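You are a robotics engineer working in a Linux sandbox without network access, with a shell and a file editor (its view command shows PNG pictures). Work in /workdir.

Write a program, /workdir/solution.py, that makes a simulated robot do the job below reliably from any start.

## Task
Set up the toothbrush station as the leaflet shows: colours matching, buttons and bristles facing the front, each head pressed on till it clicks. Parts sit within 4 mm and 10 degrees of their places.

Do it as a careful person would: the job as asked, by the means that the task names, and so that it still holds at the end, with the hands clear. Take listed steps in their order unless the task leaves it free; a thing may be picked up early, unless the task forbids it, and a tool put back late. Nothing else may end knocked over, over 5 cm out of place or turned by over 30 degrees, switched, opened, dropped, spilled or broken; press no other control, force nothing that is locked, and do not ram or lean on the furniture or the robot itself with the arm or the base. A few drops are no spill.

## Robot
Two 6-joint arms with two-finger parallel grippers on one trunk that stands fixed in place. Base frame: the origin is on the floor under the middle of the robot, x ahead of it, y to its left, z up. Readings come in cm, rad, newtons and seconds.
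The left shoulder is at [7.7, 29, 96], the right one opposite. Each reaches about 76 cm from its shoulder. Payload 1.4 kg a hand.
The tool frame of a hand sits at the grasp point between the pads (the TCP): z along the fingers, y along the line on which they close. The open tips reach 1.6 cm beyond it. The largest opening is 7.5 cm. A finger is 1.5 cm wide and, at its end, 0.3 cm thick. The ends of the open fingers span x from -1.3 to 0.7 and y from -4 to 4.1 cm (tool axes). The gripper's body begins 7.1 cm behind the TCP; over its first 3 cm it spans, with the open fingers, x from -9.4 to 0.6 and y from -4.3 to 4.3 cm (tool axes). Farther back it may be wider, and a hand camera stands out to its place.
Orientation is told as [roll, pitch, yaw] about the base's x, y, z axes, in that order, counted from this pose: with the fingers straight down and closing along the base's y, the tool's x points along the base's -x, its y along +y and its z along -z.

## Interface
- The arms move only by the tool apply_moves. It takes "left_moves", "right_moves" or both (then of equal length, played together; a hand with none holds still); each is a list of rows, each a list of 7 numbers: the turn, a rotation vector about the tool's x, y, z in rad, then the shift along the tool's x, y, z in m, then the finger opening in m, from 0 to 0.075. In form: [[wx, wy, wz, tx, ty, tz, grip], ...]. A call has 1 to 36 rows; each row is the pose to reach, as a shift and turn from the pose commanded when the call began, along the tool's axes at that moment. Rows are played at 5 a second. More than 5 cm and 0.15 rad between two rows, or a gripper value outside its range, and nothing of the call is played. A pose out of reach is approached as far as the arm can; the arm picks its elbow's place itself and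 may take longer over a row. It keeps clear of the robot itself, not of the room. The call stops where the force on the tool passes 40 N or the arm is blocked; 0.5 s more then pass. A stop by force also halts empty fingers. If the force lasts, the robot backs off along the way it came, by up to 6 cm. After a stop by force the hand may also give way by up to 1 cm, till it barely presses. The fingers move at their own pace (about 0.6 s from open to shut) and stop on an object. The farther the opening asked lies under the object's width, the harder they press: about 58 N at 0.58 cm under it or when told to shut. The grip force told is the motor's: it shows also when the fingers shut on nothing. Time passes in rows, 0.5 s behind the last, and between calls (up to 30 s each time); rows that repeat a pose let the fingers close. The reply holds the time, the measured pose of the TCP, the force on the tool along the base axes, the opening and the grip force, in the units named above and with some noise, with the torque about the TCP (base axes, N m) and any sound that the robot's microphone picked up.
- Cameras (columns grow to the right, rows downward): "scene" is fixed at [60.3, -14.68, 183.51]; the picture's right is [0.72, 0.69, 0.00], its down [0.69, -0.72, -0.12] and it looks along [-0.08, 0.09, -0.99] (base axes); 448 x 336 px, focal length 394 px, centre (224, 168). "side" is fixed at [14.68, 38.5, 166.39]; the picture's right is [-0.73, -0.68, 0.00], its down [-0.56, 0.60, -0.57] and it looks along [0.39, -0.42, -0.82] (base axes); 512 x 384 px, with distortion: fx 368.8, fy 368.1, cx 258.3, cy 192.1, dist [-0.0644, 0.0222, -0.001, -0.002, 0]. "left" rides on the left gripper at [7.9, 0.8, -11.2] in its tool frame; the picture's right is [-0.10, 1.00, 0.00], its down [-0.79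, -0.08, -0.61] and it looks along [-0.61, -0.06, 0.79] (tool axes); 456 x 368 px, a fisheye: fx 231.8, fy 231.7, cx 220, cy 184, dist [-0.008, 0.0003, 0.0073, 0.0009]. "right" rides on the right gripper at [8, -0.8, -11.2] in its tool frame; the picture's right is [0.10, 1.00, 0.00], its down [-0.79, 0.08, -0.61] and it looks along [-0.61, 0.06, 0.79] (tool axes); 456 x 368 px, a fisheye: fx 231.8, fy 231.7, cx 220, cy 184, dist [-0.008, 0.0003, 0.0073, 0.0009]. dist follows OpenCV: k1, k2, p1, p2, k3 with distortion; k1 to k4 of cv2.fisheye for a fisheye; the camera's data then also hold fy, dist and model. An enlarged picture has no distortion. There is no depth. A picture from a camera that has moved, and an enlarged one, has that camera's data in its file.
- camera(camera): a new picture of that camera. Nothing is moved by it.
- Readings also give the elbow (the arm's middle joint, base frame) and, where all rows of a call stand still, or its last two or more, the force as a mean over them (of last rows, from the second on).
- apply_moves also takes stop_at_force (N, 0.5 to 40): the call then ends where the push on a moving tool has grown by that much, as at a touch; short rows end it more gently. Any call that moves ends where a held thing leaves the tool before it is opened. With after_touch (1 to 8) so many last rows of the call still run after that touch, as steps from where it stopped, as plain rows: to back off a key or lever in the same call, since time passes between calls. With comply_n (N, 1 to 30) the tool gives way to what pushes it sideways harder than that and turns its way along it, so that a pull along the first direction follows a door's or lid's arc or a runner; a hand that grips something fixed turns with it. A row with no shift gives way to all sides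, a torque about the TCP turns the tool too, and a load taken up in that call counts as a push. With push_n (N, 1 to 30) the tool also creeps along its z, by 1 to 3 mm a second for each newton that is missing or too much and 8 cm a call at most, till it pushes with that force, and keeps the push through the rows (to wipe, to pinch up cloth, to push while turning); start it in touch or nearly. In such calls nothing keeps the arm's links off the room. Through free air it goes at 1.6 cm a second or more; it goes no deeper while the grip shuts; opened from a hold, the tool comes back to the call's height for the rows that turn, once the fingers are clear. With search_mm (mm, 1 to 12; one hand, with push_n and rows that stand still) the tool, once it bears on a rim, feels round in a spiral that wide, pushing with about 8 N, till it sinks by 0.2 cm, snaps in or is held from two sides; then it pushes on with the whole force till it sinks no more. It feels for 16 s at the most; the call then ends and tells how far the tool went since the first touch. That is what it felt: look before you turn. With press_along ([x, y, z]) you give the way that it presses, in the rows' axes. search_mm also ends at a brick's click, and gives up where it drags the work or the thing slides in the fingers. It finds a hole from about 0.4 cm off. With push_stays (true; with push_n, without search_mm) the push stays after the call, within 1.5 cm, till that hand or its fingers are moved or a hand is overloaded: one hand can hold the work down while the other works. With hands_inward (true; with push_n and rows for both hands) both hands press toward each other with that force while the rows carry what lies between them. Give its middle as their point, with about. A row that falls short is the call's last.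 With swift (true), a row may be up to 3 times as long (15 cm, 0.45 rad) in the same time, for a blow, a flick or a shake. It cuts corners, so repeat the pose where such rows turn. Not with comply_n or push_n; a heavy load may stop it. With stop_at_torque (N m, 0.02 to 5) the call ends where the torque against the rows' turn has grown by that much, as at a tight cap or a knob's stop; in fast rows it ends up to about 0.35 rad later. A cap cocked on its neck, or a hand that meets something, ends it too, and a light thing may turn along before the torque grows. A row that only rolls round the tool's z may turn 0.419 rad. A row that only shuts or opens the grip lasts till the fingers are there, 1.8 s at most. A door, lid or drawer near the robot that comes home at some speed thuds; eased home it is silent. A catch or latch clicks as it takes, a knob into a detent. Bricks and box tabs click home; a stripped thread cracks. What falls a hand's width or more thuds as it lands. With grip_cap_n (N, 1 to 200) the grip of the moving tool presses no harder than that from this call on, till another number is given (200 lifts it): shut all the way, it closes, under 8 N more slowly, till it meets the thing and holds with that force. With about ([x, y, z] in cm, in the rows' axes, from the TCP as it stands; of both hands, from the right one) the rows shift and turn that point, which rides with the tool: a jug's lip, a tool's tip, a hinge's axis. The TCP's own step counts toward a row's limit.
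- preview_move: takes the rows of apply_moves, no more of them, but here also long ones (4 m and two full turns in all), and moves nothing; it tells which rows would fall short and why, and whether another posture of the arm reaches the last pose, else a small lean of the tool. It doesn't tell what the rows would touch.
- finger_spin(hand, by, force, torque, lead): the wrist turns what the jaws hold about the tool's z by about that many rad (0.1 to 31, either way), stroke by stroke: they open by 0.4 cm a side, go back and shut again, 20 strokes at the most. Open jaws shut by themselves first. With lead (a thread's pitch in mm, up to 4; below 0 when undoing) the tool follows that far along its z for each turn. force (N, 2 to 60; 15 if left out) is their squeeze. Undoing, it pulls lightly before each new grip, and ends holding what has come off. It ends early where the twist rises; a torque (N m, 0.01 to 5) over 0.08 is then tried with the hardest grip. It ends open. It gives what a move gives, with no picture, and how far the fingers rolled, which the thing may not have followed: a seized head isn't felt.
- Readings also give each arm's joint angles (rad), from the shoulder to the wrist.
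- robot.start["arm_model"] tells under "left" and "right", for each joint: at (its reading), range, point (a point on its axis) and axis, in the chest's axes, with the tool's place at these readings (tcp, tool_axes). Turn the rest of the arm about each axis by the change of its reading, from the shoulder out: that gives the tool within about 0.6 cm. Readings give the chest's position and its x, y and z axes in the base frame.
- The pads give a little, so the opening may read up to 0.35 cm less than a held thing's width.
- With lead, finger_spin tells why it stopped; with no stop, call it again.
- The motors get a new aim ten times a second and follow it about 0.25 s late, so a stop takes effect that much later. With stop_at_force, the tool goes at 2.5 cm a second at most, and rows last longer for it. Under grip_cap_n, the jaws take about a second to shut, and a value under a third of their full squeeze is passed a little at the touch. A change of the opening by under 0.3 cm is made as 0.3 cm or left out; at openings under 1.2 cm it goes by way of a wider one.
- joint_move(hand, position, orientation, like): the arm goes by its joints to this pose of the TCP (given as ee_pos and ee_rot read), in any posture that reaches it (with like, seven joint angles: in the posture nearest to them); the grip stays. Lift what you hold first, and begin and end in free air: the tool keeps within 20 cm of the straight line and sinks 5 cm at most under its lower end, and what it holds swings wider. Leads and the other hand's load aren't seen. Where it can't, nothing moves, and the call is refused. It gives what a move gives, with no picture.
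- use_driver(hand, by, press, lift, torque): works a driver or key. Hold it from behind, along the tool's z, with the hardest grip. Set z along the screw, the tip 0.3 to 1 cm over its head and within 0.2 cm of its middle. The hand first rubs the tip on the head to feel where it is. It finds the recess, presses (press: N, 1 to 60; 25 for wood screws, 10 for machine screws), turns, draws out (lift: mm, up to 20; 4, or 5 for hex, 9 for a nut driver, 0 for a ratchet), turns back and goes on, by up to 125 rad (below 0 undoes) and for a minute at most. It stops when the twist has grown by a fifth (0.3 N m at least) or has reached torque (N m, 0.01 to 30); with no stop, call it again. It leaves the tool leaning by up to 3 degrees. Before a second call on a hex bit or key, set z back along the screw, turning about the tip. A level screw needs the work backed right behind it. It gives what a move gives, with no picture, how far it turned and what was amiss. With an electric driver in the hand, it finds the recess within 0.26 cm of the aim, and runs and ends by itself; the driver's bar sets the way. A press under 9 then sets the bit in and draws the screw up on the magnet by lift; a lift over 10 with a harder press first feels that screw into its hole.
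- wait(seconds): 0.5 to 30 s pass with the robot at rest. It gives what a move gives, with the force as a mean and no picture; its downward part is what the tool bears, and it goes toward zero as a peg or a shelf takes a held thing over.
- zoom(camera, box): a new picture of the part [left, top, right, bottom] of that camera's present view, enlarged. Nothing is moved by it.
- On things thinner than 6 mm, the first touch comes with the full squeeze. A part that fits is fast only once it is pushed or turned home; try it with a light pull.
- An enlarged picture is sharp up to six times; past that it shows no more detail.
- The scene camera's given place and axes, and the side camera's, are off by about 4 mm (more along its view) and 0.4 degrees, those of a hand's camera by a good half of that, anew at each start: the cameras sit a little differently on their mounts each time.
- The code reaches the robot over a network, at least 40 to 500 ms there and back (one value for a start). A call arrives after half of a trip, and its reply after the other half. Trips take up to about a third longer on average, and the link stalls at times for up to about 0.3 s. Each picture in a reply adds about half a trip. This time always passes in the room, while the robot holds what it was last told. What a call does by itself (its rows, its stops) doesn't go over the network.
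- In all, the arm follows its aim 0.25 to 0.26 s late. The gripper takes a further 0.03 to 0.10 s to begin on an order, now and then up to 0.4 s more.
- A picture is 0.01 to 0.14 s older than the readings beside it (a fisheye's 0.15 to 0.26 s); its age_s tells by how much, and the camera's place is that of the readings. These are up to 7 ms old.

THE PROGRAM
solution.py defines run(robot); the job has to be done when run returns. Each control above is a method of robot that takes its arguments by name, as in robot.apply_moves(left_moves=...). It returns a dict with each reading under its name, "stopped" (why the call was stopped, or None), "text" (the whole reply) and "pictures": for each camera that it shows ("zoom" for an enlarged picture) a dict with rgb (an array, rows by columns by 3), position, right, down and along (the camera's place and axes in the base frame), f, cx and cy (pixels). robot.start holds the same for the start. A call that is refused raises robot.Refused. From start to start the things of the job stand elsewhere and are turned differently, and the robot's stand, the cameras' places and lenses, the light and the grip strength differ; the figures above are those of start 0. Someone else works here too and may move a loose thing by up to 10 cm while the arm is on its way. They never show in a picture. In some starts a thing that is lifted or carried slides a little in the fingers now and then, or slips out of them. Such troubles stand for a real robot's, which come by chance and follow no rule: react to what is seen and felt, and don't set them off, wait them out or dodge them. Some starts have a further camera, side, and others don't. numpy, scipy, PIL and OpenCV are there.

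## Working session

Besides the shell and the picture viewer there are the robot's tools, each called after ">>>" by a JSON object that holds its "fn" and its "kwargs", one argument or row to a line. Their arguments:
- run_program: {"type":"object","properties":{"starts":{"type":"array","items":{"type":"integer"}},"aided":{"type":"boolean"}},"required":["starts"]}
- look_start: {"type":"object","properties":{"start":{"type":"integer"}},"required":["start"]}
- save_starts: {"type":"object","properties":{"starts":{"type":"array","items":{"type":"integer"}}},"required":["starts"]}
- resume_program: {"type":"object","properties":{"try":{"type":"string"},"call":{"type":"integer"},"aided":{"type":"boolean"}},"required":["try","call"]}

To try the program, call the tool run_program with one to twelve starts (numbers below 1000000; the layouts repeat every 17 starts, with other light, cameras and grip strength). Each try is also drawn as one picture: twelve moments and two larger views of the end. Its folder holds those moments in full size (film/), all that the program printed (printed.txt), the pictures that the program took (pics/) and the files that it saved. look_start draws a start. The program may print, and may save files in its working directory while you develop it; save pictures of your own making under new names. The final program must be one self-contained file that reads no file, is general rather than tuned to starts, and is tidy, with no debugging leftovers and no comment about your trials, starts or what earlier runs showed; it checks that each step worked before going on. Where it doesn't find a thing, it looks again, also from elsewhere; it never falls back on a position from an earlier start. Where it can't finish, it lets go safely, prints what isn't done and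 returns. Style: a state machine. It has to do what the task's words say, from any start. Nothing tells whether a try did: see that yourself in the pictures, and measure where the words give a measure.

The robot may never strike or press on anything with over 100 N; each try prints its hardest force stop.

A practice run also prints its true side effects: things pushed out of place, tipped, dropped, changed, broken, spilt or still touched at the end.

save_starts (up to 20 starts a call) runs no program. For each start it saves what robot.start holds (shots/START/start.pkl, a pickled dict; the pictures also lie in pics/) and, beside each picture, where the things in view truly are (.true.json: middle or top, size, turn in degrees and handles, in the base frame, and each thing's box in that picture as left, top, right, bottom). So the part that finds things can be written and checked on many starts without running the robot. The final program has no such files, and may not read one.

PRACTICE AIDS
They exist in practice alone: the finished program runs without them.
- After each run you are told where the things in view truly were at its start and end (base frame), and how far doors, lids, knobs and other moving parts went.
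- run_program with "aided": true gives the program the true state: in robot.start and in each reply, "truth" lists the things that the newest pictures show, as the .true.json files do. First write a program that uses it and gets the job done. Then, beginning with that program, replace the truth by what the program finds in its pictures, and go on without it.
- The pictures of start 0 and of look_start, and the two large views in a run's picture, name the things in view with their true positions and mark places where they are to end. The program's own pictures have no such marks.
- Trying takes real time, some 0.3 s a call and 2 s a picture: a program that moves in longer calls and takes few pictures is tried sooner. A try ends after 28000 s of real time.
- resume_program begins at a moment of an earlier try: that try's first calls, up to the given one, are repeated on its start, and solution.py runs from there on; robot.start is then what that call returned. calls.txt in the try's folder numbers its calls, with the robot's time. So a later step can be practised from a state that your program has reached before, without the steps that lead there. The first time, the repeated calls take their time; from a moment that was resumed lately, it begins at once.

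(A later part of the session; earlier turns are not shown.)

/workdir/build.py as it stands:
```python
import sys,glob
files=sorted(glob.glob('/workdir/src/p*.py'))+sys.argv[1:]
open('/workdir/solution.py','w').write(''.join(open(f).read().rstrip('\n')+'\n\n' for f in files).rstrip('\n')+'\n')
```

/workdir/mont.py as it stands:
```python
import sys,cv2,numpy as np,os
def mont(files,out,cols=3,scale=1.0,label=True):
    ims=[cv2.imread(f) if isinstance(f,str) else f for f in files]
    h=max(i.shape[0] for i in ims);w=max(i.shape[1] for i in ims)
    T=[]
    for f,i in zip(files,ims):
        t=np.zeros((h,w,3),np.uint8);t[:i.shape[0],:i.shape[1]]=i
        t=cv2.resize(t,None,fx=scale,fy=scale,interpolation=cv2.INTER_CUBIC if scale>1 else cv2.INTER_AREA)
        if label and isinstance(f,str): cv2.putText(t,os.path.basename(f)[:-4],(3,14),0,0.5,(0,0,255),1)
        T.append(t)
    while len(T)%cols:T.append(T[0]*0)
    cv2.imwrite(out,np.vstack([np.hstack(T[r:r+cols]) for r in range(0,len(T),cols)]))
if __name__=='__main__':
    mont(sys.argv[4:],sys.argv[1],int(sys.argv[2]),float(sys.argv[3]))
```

>>> {"fn": "run_program", "kwargs": {
  "starts": [3,10,0,1,5,7],
  "aided": true
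}}

```text
start 3: the program ran to its end; ended at 2299 s after 1082 calls; force stops 0; side effects: none; picture: runs/045_start3/film.png
truly, at the start (base frame, cm): toothbrush handle middle [43.0, 41.4, 77.0], turned -90.0 degrees; name ring middle [37.0, -4.5, 76.5], turned -90.0 degrees; toothbrush handle middle [43.0, 35.2, 77.0], turned -90.0 degrees; name ring middle [49.0, -4.5, 76.5], turned -90.0 degrees; toothbrush handle middle [43.0, 47.6, 77.0], turned -90.0 degrees; name ring middle [43.0, -4.5, 76.5], turned -90.0 degrees; sand timer middle [45.8, -17.1, 79.5], turned 89.0 degrees; rinsing beaker middle [29.4, -19.1, 78.4], turned -91.0 degrees; brush head middle [48.8, -11.0, 78.9], turned -80.0 degrees; brush head middle [42.8, -11.0, 78.9], turned -98.0 degrees; brush head middle [36.8, -11.0, 78.9], turned -86.0 degrees; toothbrush station middle [42.0, 14.0, 76.7], turned -90.0 degrees; toothbrush board middle [43.0, 14.0, 75.4], turned -90.0 degrees; toothbrush leaflet middle [73.0, 17.8, 87.3], turned -89.0 degrees
truly, at the end (base frame, cm): toothbrush handle middle [42.6, 24.5, 84.3], turned -90.0 degrees; name ring middle [37.0, -4.5, 76.5], turned -91.0 degrees; toothbrush handle middle [42.5, 19.3, 84.3], turned -90.0 degrees; name ring middle [49.0, -4.5, 76.5], turned -91.0 degrees; toothbrush handle middle [42.7, 14.1, 84.3], turned -91.0 degrees; name ring middle [43.0, -4.5, 76.5], turned -91.0 degrees; sand timer middle [42.6, 9.4, 80.5], turned -176.0 degrees; rinsing beaker middle [42.6, 4.1, 80.6], turned 57.0 degrees; brush head middle [42.4, 24.5, 94.2], turned -93.0 degrees; brush head middle [42.3, 19.3, 94.2], turned -88.0 degrees; brush head middle [42.5, 14.0, 94.2], turned -87.0 degrees; toothbrush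 station middle [42.0, 14.0, 76.7], turned -90.0 degrees; toothbrush board middle [43.0, 14.0, 75.4], turned -90.0 degrees
Setback: the beaker is not where it was
Setback: stopped in row 18 (left hand): the held thing left the tool; the commanded pose is now the measured one
The station is set up.

start 10: the program ran to its end; ended at 1938 s after 929 calls; force stops 0; side effects: none; picture: runs/045_start10/film.png
truly, at the start (base frame, cm): toothbrush handle middle [48.0, 31.4, 77.0], turned -90.0 degrees; name ring middle [42.0, -14.5, 76.5], turned -90.0 degrees; toothbrush handle middle [48.0, 25.2, 77.0], turned -90.0 degrees; name ring middle [54.0, -14.5, 76.5], turned -90.0 degrees; toothbrush handle middle [48.0, 37.6, 77.0], turned -90.0 degrees; name ring middle [48.0, -14.5, 76.5], turned -90.0 degrees; sand timer middle [51.1, -26.0, 79.5], turned 61.0 degrees; rinsing beaker middle [33.7, -16.7, 78.4], turned 9.0 degrees; brush head middle [53.8, -21.0, 78.9], turned -80.0 degrees; brush head middle [47.8, -21.0, 78.9], turned -98.0 degrees; brush head middle [41.8, -21.0, 78.9], turned -86.0 degrees; toothbrush station middle [47.0, 4.0, 76.7], turned -90.0 degrees; toothbrush board middle [48.0, 4.0, 75.4], turned -90.0 degrees
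truly, at the end (base frame, cm): toothbrush handle middle [47.7, 14.4, 84.3], turned -91.0 degrees; name ring middle [42.0, -14.5, 76.5], turned -89.0 degrees; toothbrush handle middle [47.7, 9.3, 84.3], turned -91.0 degrees; name ring middle [54.0, -14.4, 76.5], turned -91.0 degrees; toothbrush handle middle [47.7, 4.1, 84.3], turned -91.0 degrees; name ring middle [47.3, -14.4, 76.2], turned -87.0 degrees; sand timer middle [47.6, -0.4, 80.5], turned -151.0 degrees; rinsing beaker middle [47.6, -5.9, 80.6], turned 67.0 degrees; brush head middle [47.5, 4.2, 94.2], turned -93.0 degrees; brush head middle [47.5, 9.3, 94.2], turned -89.0 degrees; brush head middle [47.5, 14.4, 94.2], turned -93.0 degrees; bathroom door middle [0.0, 71.9, 99.9], turned to 0.0 degrees (shut 0.0, open 100.0)
truly, parts that move: bathroom door turns from 0 (shut) to 100 (open) degrees: 0 at the start, 0 to 0 on the way, 0 at the end
The station is set up.

start 0: the program ran to its end; ended at 1406 s after 633 calls; force stops 0; side effects: none; picture: runs/045_start0/film.png
truly, at the start (base frame, cm): toothbrush handle middle [53.0, 26.4, 77.0], turned -90.0 degrees; name ring middle [47.0, -19.5, 76.5], turned -90.0 degrees; toothbrush handle middle [53.0, 20.2, 77.0], turned -90.0 degrees; name ring middle [59.0, -19.5, 76.5], turned -90.0 degrees; toothbrush handle middle [53.0, 32.6, 77.0], turned -90.0 degrees; name ring middle [53.0, -19.5, 76.5], turned -90.0 degrees; sand timer middle [64.8, -32.9, 78.3], turned -176.0 degrees; rinsing beaker middle [49.3, -31.9, 79.6], turned -19.0 degrees; brush head middle [58.8, -26.0, 78.9], turned -80.0 degrees; brush head middle [52.8, -26.0, 78.9], turned -98.0 degrees; brush head middle [46.8, -26.0, 78.9],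 turned -86.0 degrees; toothbrush station middle [52.0, -1.0, 76.7], turned -90.0 degrees; toothbrush board middle [53.0, -1.0, 75.4], turned -90.0 degrees
truly, at the end (base frame, cm): toothbrush handle middle [52.6, 9.5, 84.3], turned -91.0 degrees; name ring middle [52.6, -11.8, 76.6], turned -58.0 degrees; toothbrush handle middle [52.6, 4.2, 84.3], turned -89.0 degrees; name ring middle [51.3, -10.7, 77.0], turned -118.0 degrees; toothbrush handle middle [52.7, -0.8, 84.3], turned -90.0 degrees; name ring middle [54.6, -11.3, 77.2], turned -106.0 degrees; sand timer middle [64.8, -32.9, 78.3], turned -176.0 degrees; rinsing beaker middle [57.9, -34.9, 79.6], turned -25.0 degrees; brush head middle [58.8, -26.0, 78.9], turned -80.0 degrees; brush head middle [52.8, -26.0, 78.9], turned -98.0 degrees; brush head middle [46.8, -26.0, 78.9], turned -86.0 degrees; bathroom door middle [5.0, 66.9, 99.9], turned to 0.0 degrees (shut 0.0, open 100.0)
truly, parts that move: bathroom door turns from 0 (shut) to 100 (open) degrees: 0 at the start, 0 to 0 on the way, 0 at the end
Setback: stopped in row 9 (left hand): the held thing left the tool; the commanded pose is now the measured one
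Setback: the fingers did not shut on the yellow handle
Not done: ring for the teal handle, ring for the pink handle, ring for the yellow handle, head for the teal handle, head for the pink handle, head for the yellow handle, timer, beaker

start 1: the program ran to its end; ended at 1994 s after 1125 calls; force stops 0; side effects: none; picture: runs/045_start1/film.png
truly, at the start (base frame, cm): toothbrush handle middle [48.0, 36.4, 77.0], turned -90.0 degrees; name ring middle [42.0, -9.5, 76.5], turned -90.0 degrees; toothbrush handle middle [48.0, 30.2, 77.0], turned -90.0 degrees; name ring middle [54.0, -9.5, 76.5], turned -90.0 degrees; toothbrush handle middle [48.0, 42.6, 77.0], turned -90.0 degrees; name ring middle [48.0, -9.5, 76.5], turned -90.0 degrees; sand timer middle [35.4, -26.5, 78.3], turned 125.0 degrees; rinsing beaker middle [65.9, -30.4, 76.7], turned 87.0 degrees; brush head middle [53.8, -16.0, 78.9], turned -80.0 degrees; brush head middle [47.8, -16.0, 78.9], turned -98.0 degrees; brush head middle [41.8, -16.0, 78.9], turned -86.0 degrees; toothbrush station middle [47.0, 9.0, 76.7], turned -90.0 degrees; toothbrush board middle [48.0, 9.0, 75.4], turned -90.0 degrees
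truly, at the end (base frame, cm): toothbrush handle middle [47.6, 19.5, 84.3], turned -87.0 degrees; name ring middle [47.6, 19.5, 90.1], turned -34.0 degrees; toothbrush handle middle [47.5, 14.3, 84.3], turned -90.0 degrees; name ring middle [47.5, 14.4, 90.1], turned -11.0 degrees; toothbrush handle middle [47.6, 9.0, 84.3], turned -91.0 degrees; name ring middle [47.6, 9.0, 90.1], turned -112.0 degrees; sand timer middle [47.6, 4.4, 80.5], turned -18.0 degrees; rinsing beaker middle [47.6, -1.0, 80.6], turned -163.0 degrees; brush head middle [47.4, 19.5, 94.2], turned -92.0 degrees; brush head middle [47.3, 14.4, 94.2], turned -92.0 degrees; brush head middle [47.4, 9.0, 94.2], turned -86.0 degrees
Setback: the timer is not where it was
Setback: stopped in row 9 (right hand): the held thing left the tool; the commanded pose is now the measured one
The station is set up.

start 5: the program ran to its end; ended at 2869 s after 1432 calls; force stops 0; side effects: none; picture: runs/045_start5/film.png
truly, at the start (base frame, cm): toothbrush handle middle [43.0, 36.4, 77.0], turned -90.0 degrees; name ring middle [37.0, -9.5, 76.5], turned -90.0 degrees; toothbrush handle middle [43.0, 30.2, 77.0], turned -90.0 degrees; name ring middle [49.0, -9.5, 76.5], turned -90.0 degrees; toothbrush handle middle [43.0, 42.6, 77.0], turned -90.0 degrees; name ring middle [43.0, -9.5, 76.5], turned -90.0 degrees; sand timer middle [29.3, -24.0, 78.3], turned 11.0 degrees; rinsing beaker middle [36.8, -23.9, 79.6], turned 150.0 degrees; brush head middle [48.8, -16.0, 78.9], turned -80.0 degrees; brush head middle [42.8, -16.0, 78.9], turned -98.0 degrees; brush head middle [36.8, -16.0, 78.9], turned -86.0 degrees; toothbrush station middle [42.0, 9.0, 76.7], turned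 -90.0 degrees; toothbrush board middle [43.0, 9.0, 75.4], turned -90.0 degrees; toothbrush leaflet middle [69.9, 21.3, 87.3], turned -80.0 degrees
truly, at the end (base frame, cm): toothbrush handle middle [42.7, 19.4, 84.3], turned -85.0 degrees; name ring middle [42.7, 19.4, 90.1], turned -96.0 degrees; toothbrush handle middle [42.8, 14.2, 84.3], turned -90.0 degrees; name ring middle [42.8, 14.3, 90.1], turned -59.0 degrees; toothbrush handle middle [42.8, 9.1, 84.3], turned -91.0 degrees; name ring middle [42.8, 9.1, 90.1], turned 160.0 degrees; sand timer middle [42.8, 4.5, 80.5], turned 140.0 degrees; rinsing beaker middle [42.8, -1.0, 80.6], turned 132.0 degrees; brush head middle [42.6, 9.1, 94.2], turned -92.0 degrees; brush head middle [42.6, 14.2, 94.2], turned -89.0 degrees; brush head middle [42.5, 19.4, 94.2], turned -92.0 degrees; toothbrush station middle [42.1, 9.0, 76.7], turned -90.0 degrees
Setback: stopped in row 5 (left hand): the force on the tool changed by as much as was asked; the commanded pose now lies on the row's line, as far along as the tool got
Setback: the ring for the teal handle is not where it was
Setback: the ring for the yellow handle is not where it was
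Setback: the fingers did not shut on the ring for the yellow handle
Setback: the ring for the yellow handle is not where it was
Setback: the head for the teal handle is not where it was
The station is set up.

start 7: the program ran to its end; ended at 2480 s after 1138 calls; force stops 0; side effects: none; picture: runs/045_start7/film.png
truly, at the start (base frame, cm): toothbrush handle middle [48.0, 26.4, 77.0], turned -90.0 degrees; name ring middle [42.0, -19.5, 76.5], turned -90.0 degrees; toothbrush handle middle [48.0, 20.2, 77.0], turned -90.0 degrees; name ring middle [54.0, -19.5, 76.5], turned -90.0 degrees; toothbrush handle middle [48.0, 32.6, 77.0], turned -90.0 degrees; name ring middle [48.0, -19.5, 76.5], turned -90.0 degrees; sand timer middle [34.2, -31.4, 78.3], turned -40.0 degrees; rinsing beaker middle [66.8, -29.3, 76.7], turned -84.0 degrees; brush head middle [53.8, -26.0, 78.9], turned -80.0 degrees; brush head middle [47.8, -26.0, 78.9], turned -98.0 degrees; brush head middle [41.8, -26.0, 78.9], turned -86.0 degrees; bathroom door middle [0.0, 66.9, 99.9], turned to 0.0 degrees (shut 0.0, open 100.0)
truly, at the end (base frame, cm): toothbrush handle middle [47.6, 9.4, 84.3], turned -89.0 degrees; name ring middle [47.6, 9.4, 90.1], turned -135.0 degrees; toothbrush handle middle [47.6, 4.2, 84.3], turned -90.0 degrees; name ring middle [47.7, 4.2, 90.1], turned -35.0 degrees; toothbrush handle middle [47.6, -1.0, 84.3], turned -92.0 degrees; name ring middle [47.6, -1.0, 90.1], turned -42.0 degrees; sand timer middle [47.7, -5.5, 80.5], turned 116.0 degrees; rinsing beaker middle [47.6, -11.0, 80.6], turned 34.0 degrees; brush head middle [47.4, -1.0, 94.2], turned -91.0 degrees; brush head middle [47.4, 4.2, 94.2], turned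 -89.0 degrees; brush head middle [47.4, 9.4, 94.2], turned -94.0 degrees; bathroom door middle [0.0, 66.9, 99.9], turned to 0.0 degrees (shut 0.0, open 100.0)
truly, parts that move: bathroom door turns from 0 (shut) to 100 (open) degrees: 0 at the start, 0 to 0 on the way, 0 at the end
Setback: the teal handle is not where it was
Setback: stopped in row 18 (right hand): the held thing left the tool; the commanded pose is now the measured one
The station is set up.
```

```bash
cd /workdir && cp tmp/final_b.py solution.py; for s in 0 1 5 7; do echo "--- $s"; grep -n 'LIES\|INJECTED\|== PLAN\|   plan ring\|SETBACK\|== FINISH' runs/045_start$s/log.txt | sed -n '/INJECTED/,$p' | cut -c1-150 | head -48; done
```

```text
--- 0
596:   INJECTED ring-t at [  0.57 -10.62   3.25] [-0.09 -0.09  0.99]
601:   LIES 1 ring-t [  0.6 -10.8  -1.6] tilt 0
626:== PLAN #444  cpu156 real613
627:   plan ring-y right h1.6 p35 y60 None
645:   INJECTED ring-y at [  1.11 -11.05   4.02] [-0.27 -0.08  0.96]
650:   LIES 2 ring-y [  2.6 -10.3  -1. ] tilt 90
684:== PLAN #491  cpu166 real666
685:   plan ring-p right h1.6 p40 y30 None
703:   INJECTED ring-p at [ -0.07 -10.41   2.21] [ 0.06 -0.03  1.  ]
708:   LIES 3 ring-p [-0.7 -9.7 -1.2] tilt 27
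740:== PLAN #538  cpu176 real725
747:== PLAN #542  cpu185 real743
748:== PLAN #542  cpu193 real753
749:== PLAN #542  cpu202 real765
760:== PLAN #548  cpu212 real790
766:== PLAN #551  cpu220 real811
767:== PLAN #551  cpu227 real827
768:== PLAN #551  cpu235 real836
779:== PLAN #557  cpu243 real856
785:== PLAN #560  cpu251 real875
786:== PLAN #560  cpu259 real887
787:== PLAN #560  cpu266 real898
798:== PLAN #566  cpu275 real918
804:== PLAN #569  cpu284 real934
805:== PLAN #569  cpu291 real943
806:== PLAN #569  cpu299 real952
815:== PLAN #573  cpu307 real972
854:== PLAN #605  cpu320 real1021
855:== PLAN #605  cpu328 real1035
856:== PLAN #605  cpu335 real1047
867:== PLAN #611  cpu344 real1071
873:== PLAN #614  cpu352 real1087
874:== PLAN #614  cpu358 real1097
875:== PLAN #614  cpu366 real1105
886:== PLAN #620  cpu374 real1125
892:== PLAN #623  cpu382 real1137
893:== PLAN #623  cpu388 real1148
894:== PLAN #623  cpu395 real1156
905:== PLAN #629  cpu403 real1175
911:== PLAN #632  cpu411 real1186
912:== PLAN #632  cpu418 real1197
913:== FINISH #632  cpu426 real1208
--- 1
396:   INJECTED ring-t at [  0.36 -11.29   4.  ] [-0.38  0.08  0.92]
401:   LIES 1 ring-t [  0.5 -11.3  -1.6] tilt 0
426:== PLAN #277  cpu95 real407
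427:   plan ring-y left h1.6 p30 y-150 None
446:   INJECTED ring-y at [-0.21 -9.05  2.35] [ 0.05 -0.02  1.  ]
451:   LIES 2 ring-y [-0.2 -9.2 -1.6] tilt 0
495:== PLAN #335  cpu105 real462
496:   plan ring-p left h1.6 p40 y-230 None
513:   INJECTED ring-p at [-2.96  6.34  3.05] [-0.07  0.03  1.  ]
518:   LIES 3 ring-p [-3.   6.4  0.4] tilt 0
558:== PLAN #385  cpu117 real524
559:   plan ring-p left h1.4 p55 y-250 None
621:== PLAN #425  cpu124 real570
630:== PLAN #431  cpu132 real588
631:== PLAN #431  cpu139 real601
632:== PLAN #431  cpu147 real611
662:== PLAN #456  cpu161 real660
663:   plan ring-y left h1.9 p10 y-260 None
723:== PLAN #494  cpu168 real703
733:== PLAN #501  cpu172 real716
734:== PLAN #501  cpu175 real721
735:== PLAN #501  cpu179 real728
768:== PLAN #529  cpu188 real768
782:== PLAN #540  cpu193 real786
783:== PLAN #540  cpu195 real791
784:== PLAN #540  cpu197 real796
796:== PLAN #547  cpu201 real811
797:   plan ring-t left h1.9 p40 y-210 None
873:== PLAN #596  cpu210 real869
890:   INJECTED head-y at [-2.59 -7.02  6.12] [ 0.28 -0.36  0.89]
895:   LIES 4 head-y [-0.2 -9.3  0.1] tilt 117
954:== PLAN #664  cpu232 real960
973:   INJECTED head-y at [ 0.08 -4.53 11.45] [0.27 0.38 0.89]
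978:   LIES 5 head-y [ 1.7 -2.4  0.8] tilt 94
1035:== PLAN #732  cpu259 real1068
1082:== PLAN #763  cpu272 real1118
1176:== PLAN #820  cpu279 real1182
1271:== PLAN #875  cpu287 real1244
1356:== PLAN #926  cpu294 real1301
1363:!!!! SETBACK the timer is not where it was
1373:== PLAN #936  cpu297 real1310
1393:!!!! SETBACK stopped in row 9 (right hand): the held thing left the tool; the commanded pose is now the measured one
1424:== PLAN #976  cpu303 real1344
1497:== PLAN #1019  cpu308 real1381
1545:== PLAN #1051  cpu314 real1416
1666:== FINISH #1124  cpu328 real1488
--- 5
355:   INJECTED ring-t at [  1.13 -11.21   4.79] [-0.36 -0.19  0.91]
360:   LIES 1 ring-t [  1.3 -11.2  -1.6] tilt 0
388:== PLAN #256  cpu92 real387
389:   plan ring-y left h1.6 p20 y-250 None
408:   INJECTED ring-y at [ 0.99 -9.34  3.61] [-0.44  0.16  0.88]
413:   LIES 2 ring-y [ 2.5 -9.4 -1. ] tilt 90
456:== PLAN #311  cpu103 real445
457:   plan ring-p left h1.6 p30 y70 None
476:   INJECTED ring-p at [-2.94 -8.14  2.51] [-0.1   0.09  0.99]
481:   LIES 3 ring-p [-2.9 -8.2  0.4] tilt 2
506:== PLAN #352  cpu111 real488
507:   plan ring-p left h1.6 p15 y-250 None
572:== PLAN #395  cpu118 real536
586:== PLAN #406  cpu127 real560
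587:== PLAN #406  cpu135 real574
588:== PLAN #406  cpu142 real585
613:== PLAN #426  cpu155 real628
614:   plan ring-t left h1.6 p30 y60 None
622:!!!! SETBACK stopped in row 5 (left hand): the force on the tool changed by as much as was asked; the commanded pose now lies on the row's line, a
627:== PLAN #435  cpu158 real640
634:== PLAN #439  cpu166 real663
635:== PLAN #439  cpu174 real677
636:== PLAN #439  cpu182 real688
695:== PLAN #491  cpu203 real769
702:== PLAN #495  cpu209 real784
703:== PLAN #495  cpu215 real794
704:== PLAN #495  cpu220 real806
712:== PLAN #498  cpu227 real827
713:   plan ring-t right h1.8 p45 y-10 None
718:!!!! SETBACK the ring for the teal handle is not where it was
731:== PLAN #510  cpu229 real838
737:== PLAN #513  cpu235 real848
738:== PLAN #513  cpu241 real854
739:== PLAN #513  cpu247 real865
765:== PLAN #534  cpu258 real906
766:   plan ring-t left h1.6 p35 y-240 None
832:== PLAN #578  cpu265 real956
839:== PLAN #582  cpu268 real966
840:== PLAN #582  cpu271 real971
841:== PLAN #582  cpu273 real976
866:== PLAN #602  cpu280 real1004
872:== PLAN #605  cpu284 real1011
873:== PLAN #605  cpu287 real1015
874:== PLAN #605  cpu291 real1021
882:== PLAN #608  cpu295 real1036
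888:== PLAN #611  cpu298 real1042
889:== PLAN #611  cpu301 real1046
890:== PLAN #611  cpu304 real1049
--- 7
370:   INJECTED ring-t at [ 0.23 -9.45  3.73] [0.07 0.11 0.99]
375:   LIES 1 ring-t [ 0.3 -9.6 -1.6] tilt 0
400:== PLAN #264  cpu94 real433
401:   plan ring-t right h1.9 p30 y-240 (array([39.93, -4.7 , 75.28]), array([0., 0., 1.]))
448:== PLAN #296  cpu98 real474
449:   plan ring-t right h1.7 p50 y-190 None
466:   INJECTED ring-t at [ -0.46 -10.64   3.24] [0.01 0.01 1.  ]
471:   LIES 2 ring-t [ -0.4 -10.5  -1.6] tilt 0
499:== PLAN #338  cpu105 real521
500:   plan ring-y right h1.6 p30 y40 None
518:   INJECTED ring-y at [  1.6  -10.36   2.85] [-0.41  0.08  0.91]
523:   LIES 3 ring-y [  2.1 -10.6  -1.6] tilt 0
554:== PLAN #382  cpu116 real574
555:   plan ring-p right h1.6 p35 y-180 None
617:== PLAN #421  cpu123 real623
631:== PLAN #432  cpu131 real646
632:== PLAN #432  cpu138 real663
633:== PLAN #432  cpu146 real677
661:== PLAN #455  cpu161 real723
662:   plan ring-t right h1.8 p5 y-220 (array([ 39.22, -10.17,  75.34]), array([0., 0., 1.]))
709:== PLAN #487  cpu164 real759
710:   plan ring-t left h1.9 p35 y70 None
775:== PLAN #530  cpu170 real811
782:== PLAN #534  cpu173 real824
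783:== PLAN #534  cpu176 real828
784:== PLAN #534  cpu179 real831
817:== PLAN #562  cpu187 real873
824:== PLAN #566  cpu189 real883
825:== PLAN #566  cpu192 real888
826:== PLAN #566  cpu194 real891
834:== PLAN #569  cpu197 real900
835:   plan ring-y left h1.5 p45 y90 None
923:== PLAN #624  cpu202 real964
942:   INJECTED head-t at [-1.44 -9.8   5.2 ] [ 0.5  -0.13  0.85]
947:   LIES 4 head-t [  1.1 -10.7   0.8] tilt 93
1023:== PLAN #710  cpu230 real1094
1042:   INJECTED head-t at [ 0.79 -9.59  3.95] [0.43 0.78 0.46]
1047:   LIES 5 head-t [ 0.5 -8.6  0. ] tilt 70
1119:== PLAN #793  cpu253 real1203
1206:== PLAN #845  cpu265 real1278
1212:!!!! SETBACK the teal handle is not where it was
1222:== PLAN #854  cpu271 real1294
1322:== PLAN #910  cpu277 real1372
1420:== PLAN #966  cpu283 real1451
1488:== PLAN #1009  cpu289 real1505
1509:!!!! SETBACK stopped in row 18 (right hand): the held thing left the tool; the commanded pose is now the measured one
1540:== PLAN #1050  cpu298 real1558
1680:== FINISH #1137  cpu317 real1657
```

View /workdir/runs/045_start0/film.png

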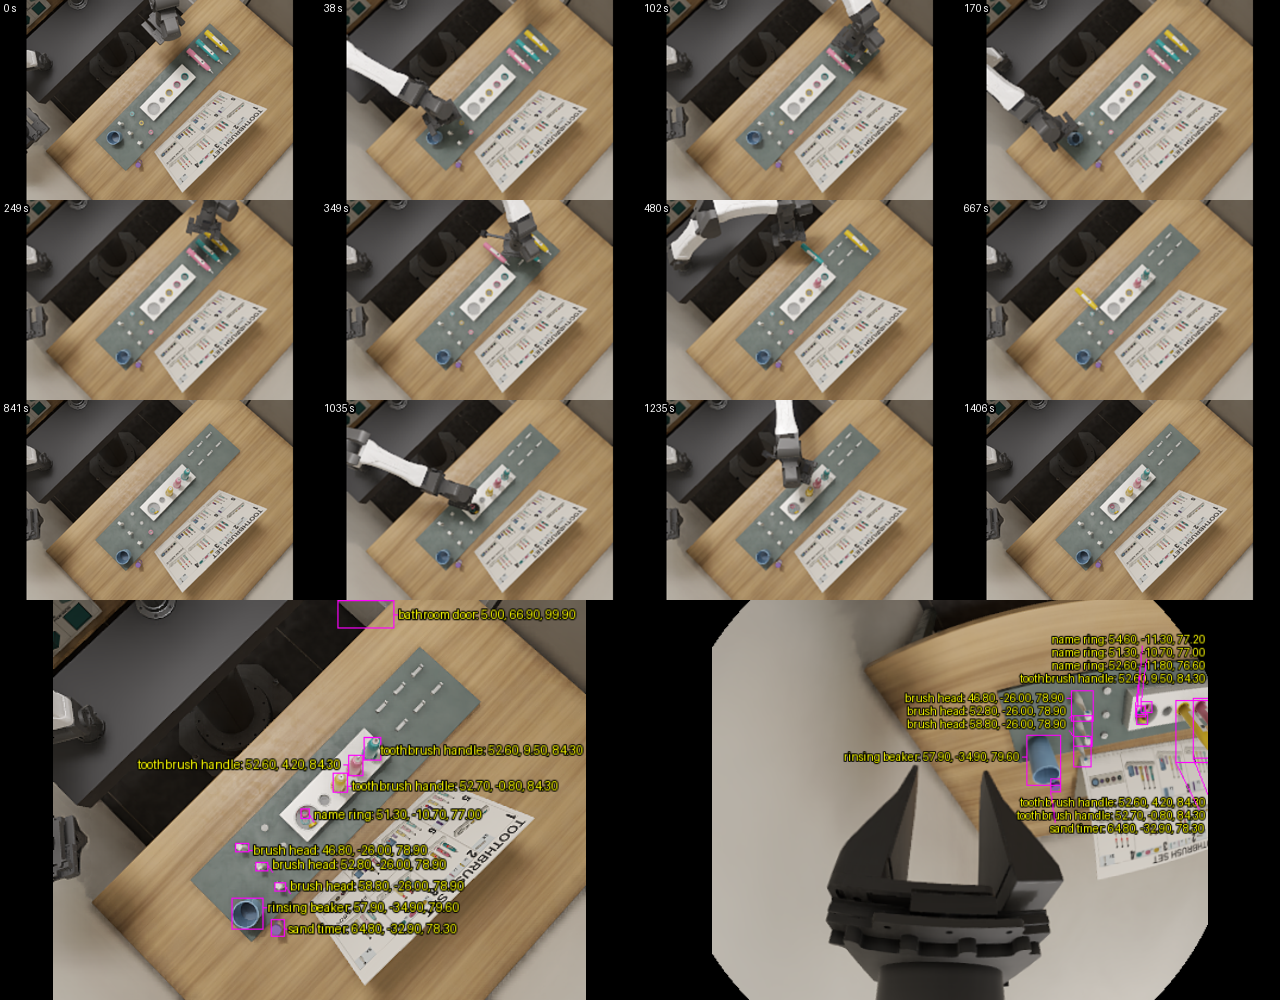

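```bash
cd /workdir && python3 build.py && cp solution.py tmp/final_c.py && rm -rf tmp/src_046 && cp -r src tmp/src_046 && wc -l solution.py && grep -n 'open(\|pickle\|truth\|say(' solution.py | head; cat sm.py endv.py
```

```text
2800 solution.py
# sm.py run : one-line summaries of all starts of a run
import sys,glob,re
for d in sorted(glob.glob('/workdir/runs/%03d_start*'%int(sys.argv[1])),key=lambda d:int(d.split('start')[1])):
    L=open(d+'/log.txt').read(); n=int(d.split('start')[1]); out=[]
    for l in L.split('\n'):
        if l.startswith('   plan'): w=l.split(); out.append('%s/%s%s'%(w[1],w[2][0],'' if w[6]=='None' else '*'))
        elif 'SETBACK' in l: out.append('!['+('drop' if 'left the tool' in l else l[13:60])+']')
        elif 'Error' in l: out.append(l)
    print(n,'(L%d)'%(n%17),' '.join(out),'| searches',L.count('== SEARCH'),'aligns',L.count('== ALIGN'),'|',L.strip().split('\n')[-1][:40])
# endv.py run : the program's last pictures (final review) of each start
import sys,glob,cv2,numpy as np
from mont import mont
ds=sorted(glob.glob('runs/%03d_start*'%int(sys.argv[1])),key=lambda d:int(d.split('start')[1]))
for k in range(0,len(ds),6):
    rows=[]
    for d in ds[k:k+6]:
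        fs=sorted(glob.glob(d+'/pics/*_zoom.png'),key=lambda f:int(f.split('/')[-1].split('_')[0]))
        pick=[fs[i] for i in (-16,-13,-10,-7,-4,-1)]
        ims=[cv2.resize(cv2.imread(f),(250,250),interpolation=cv2.INTER_AREA) for f in pick]
        r=np.hstack(ims); r=np.uint8(np.clip((r/255.)**0.7*255,0,255)); cv2.putText(r,d.split('start')[1],(3,20),0,0.7,(0,0,255),2); rows.append(r)
    cv2.imwrite('tmp/end%d.png'%(k//6),np.vstack(rows))
```

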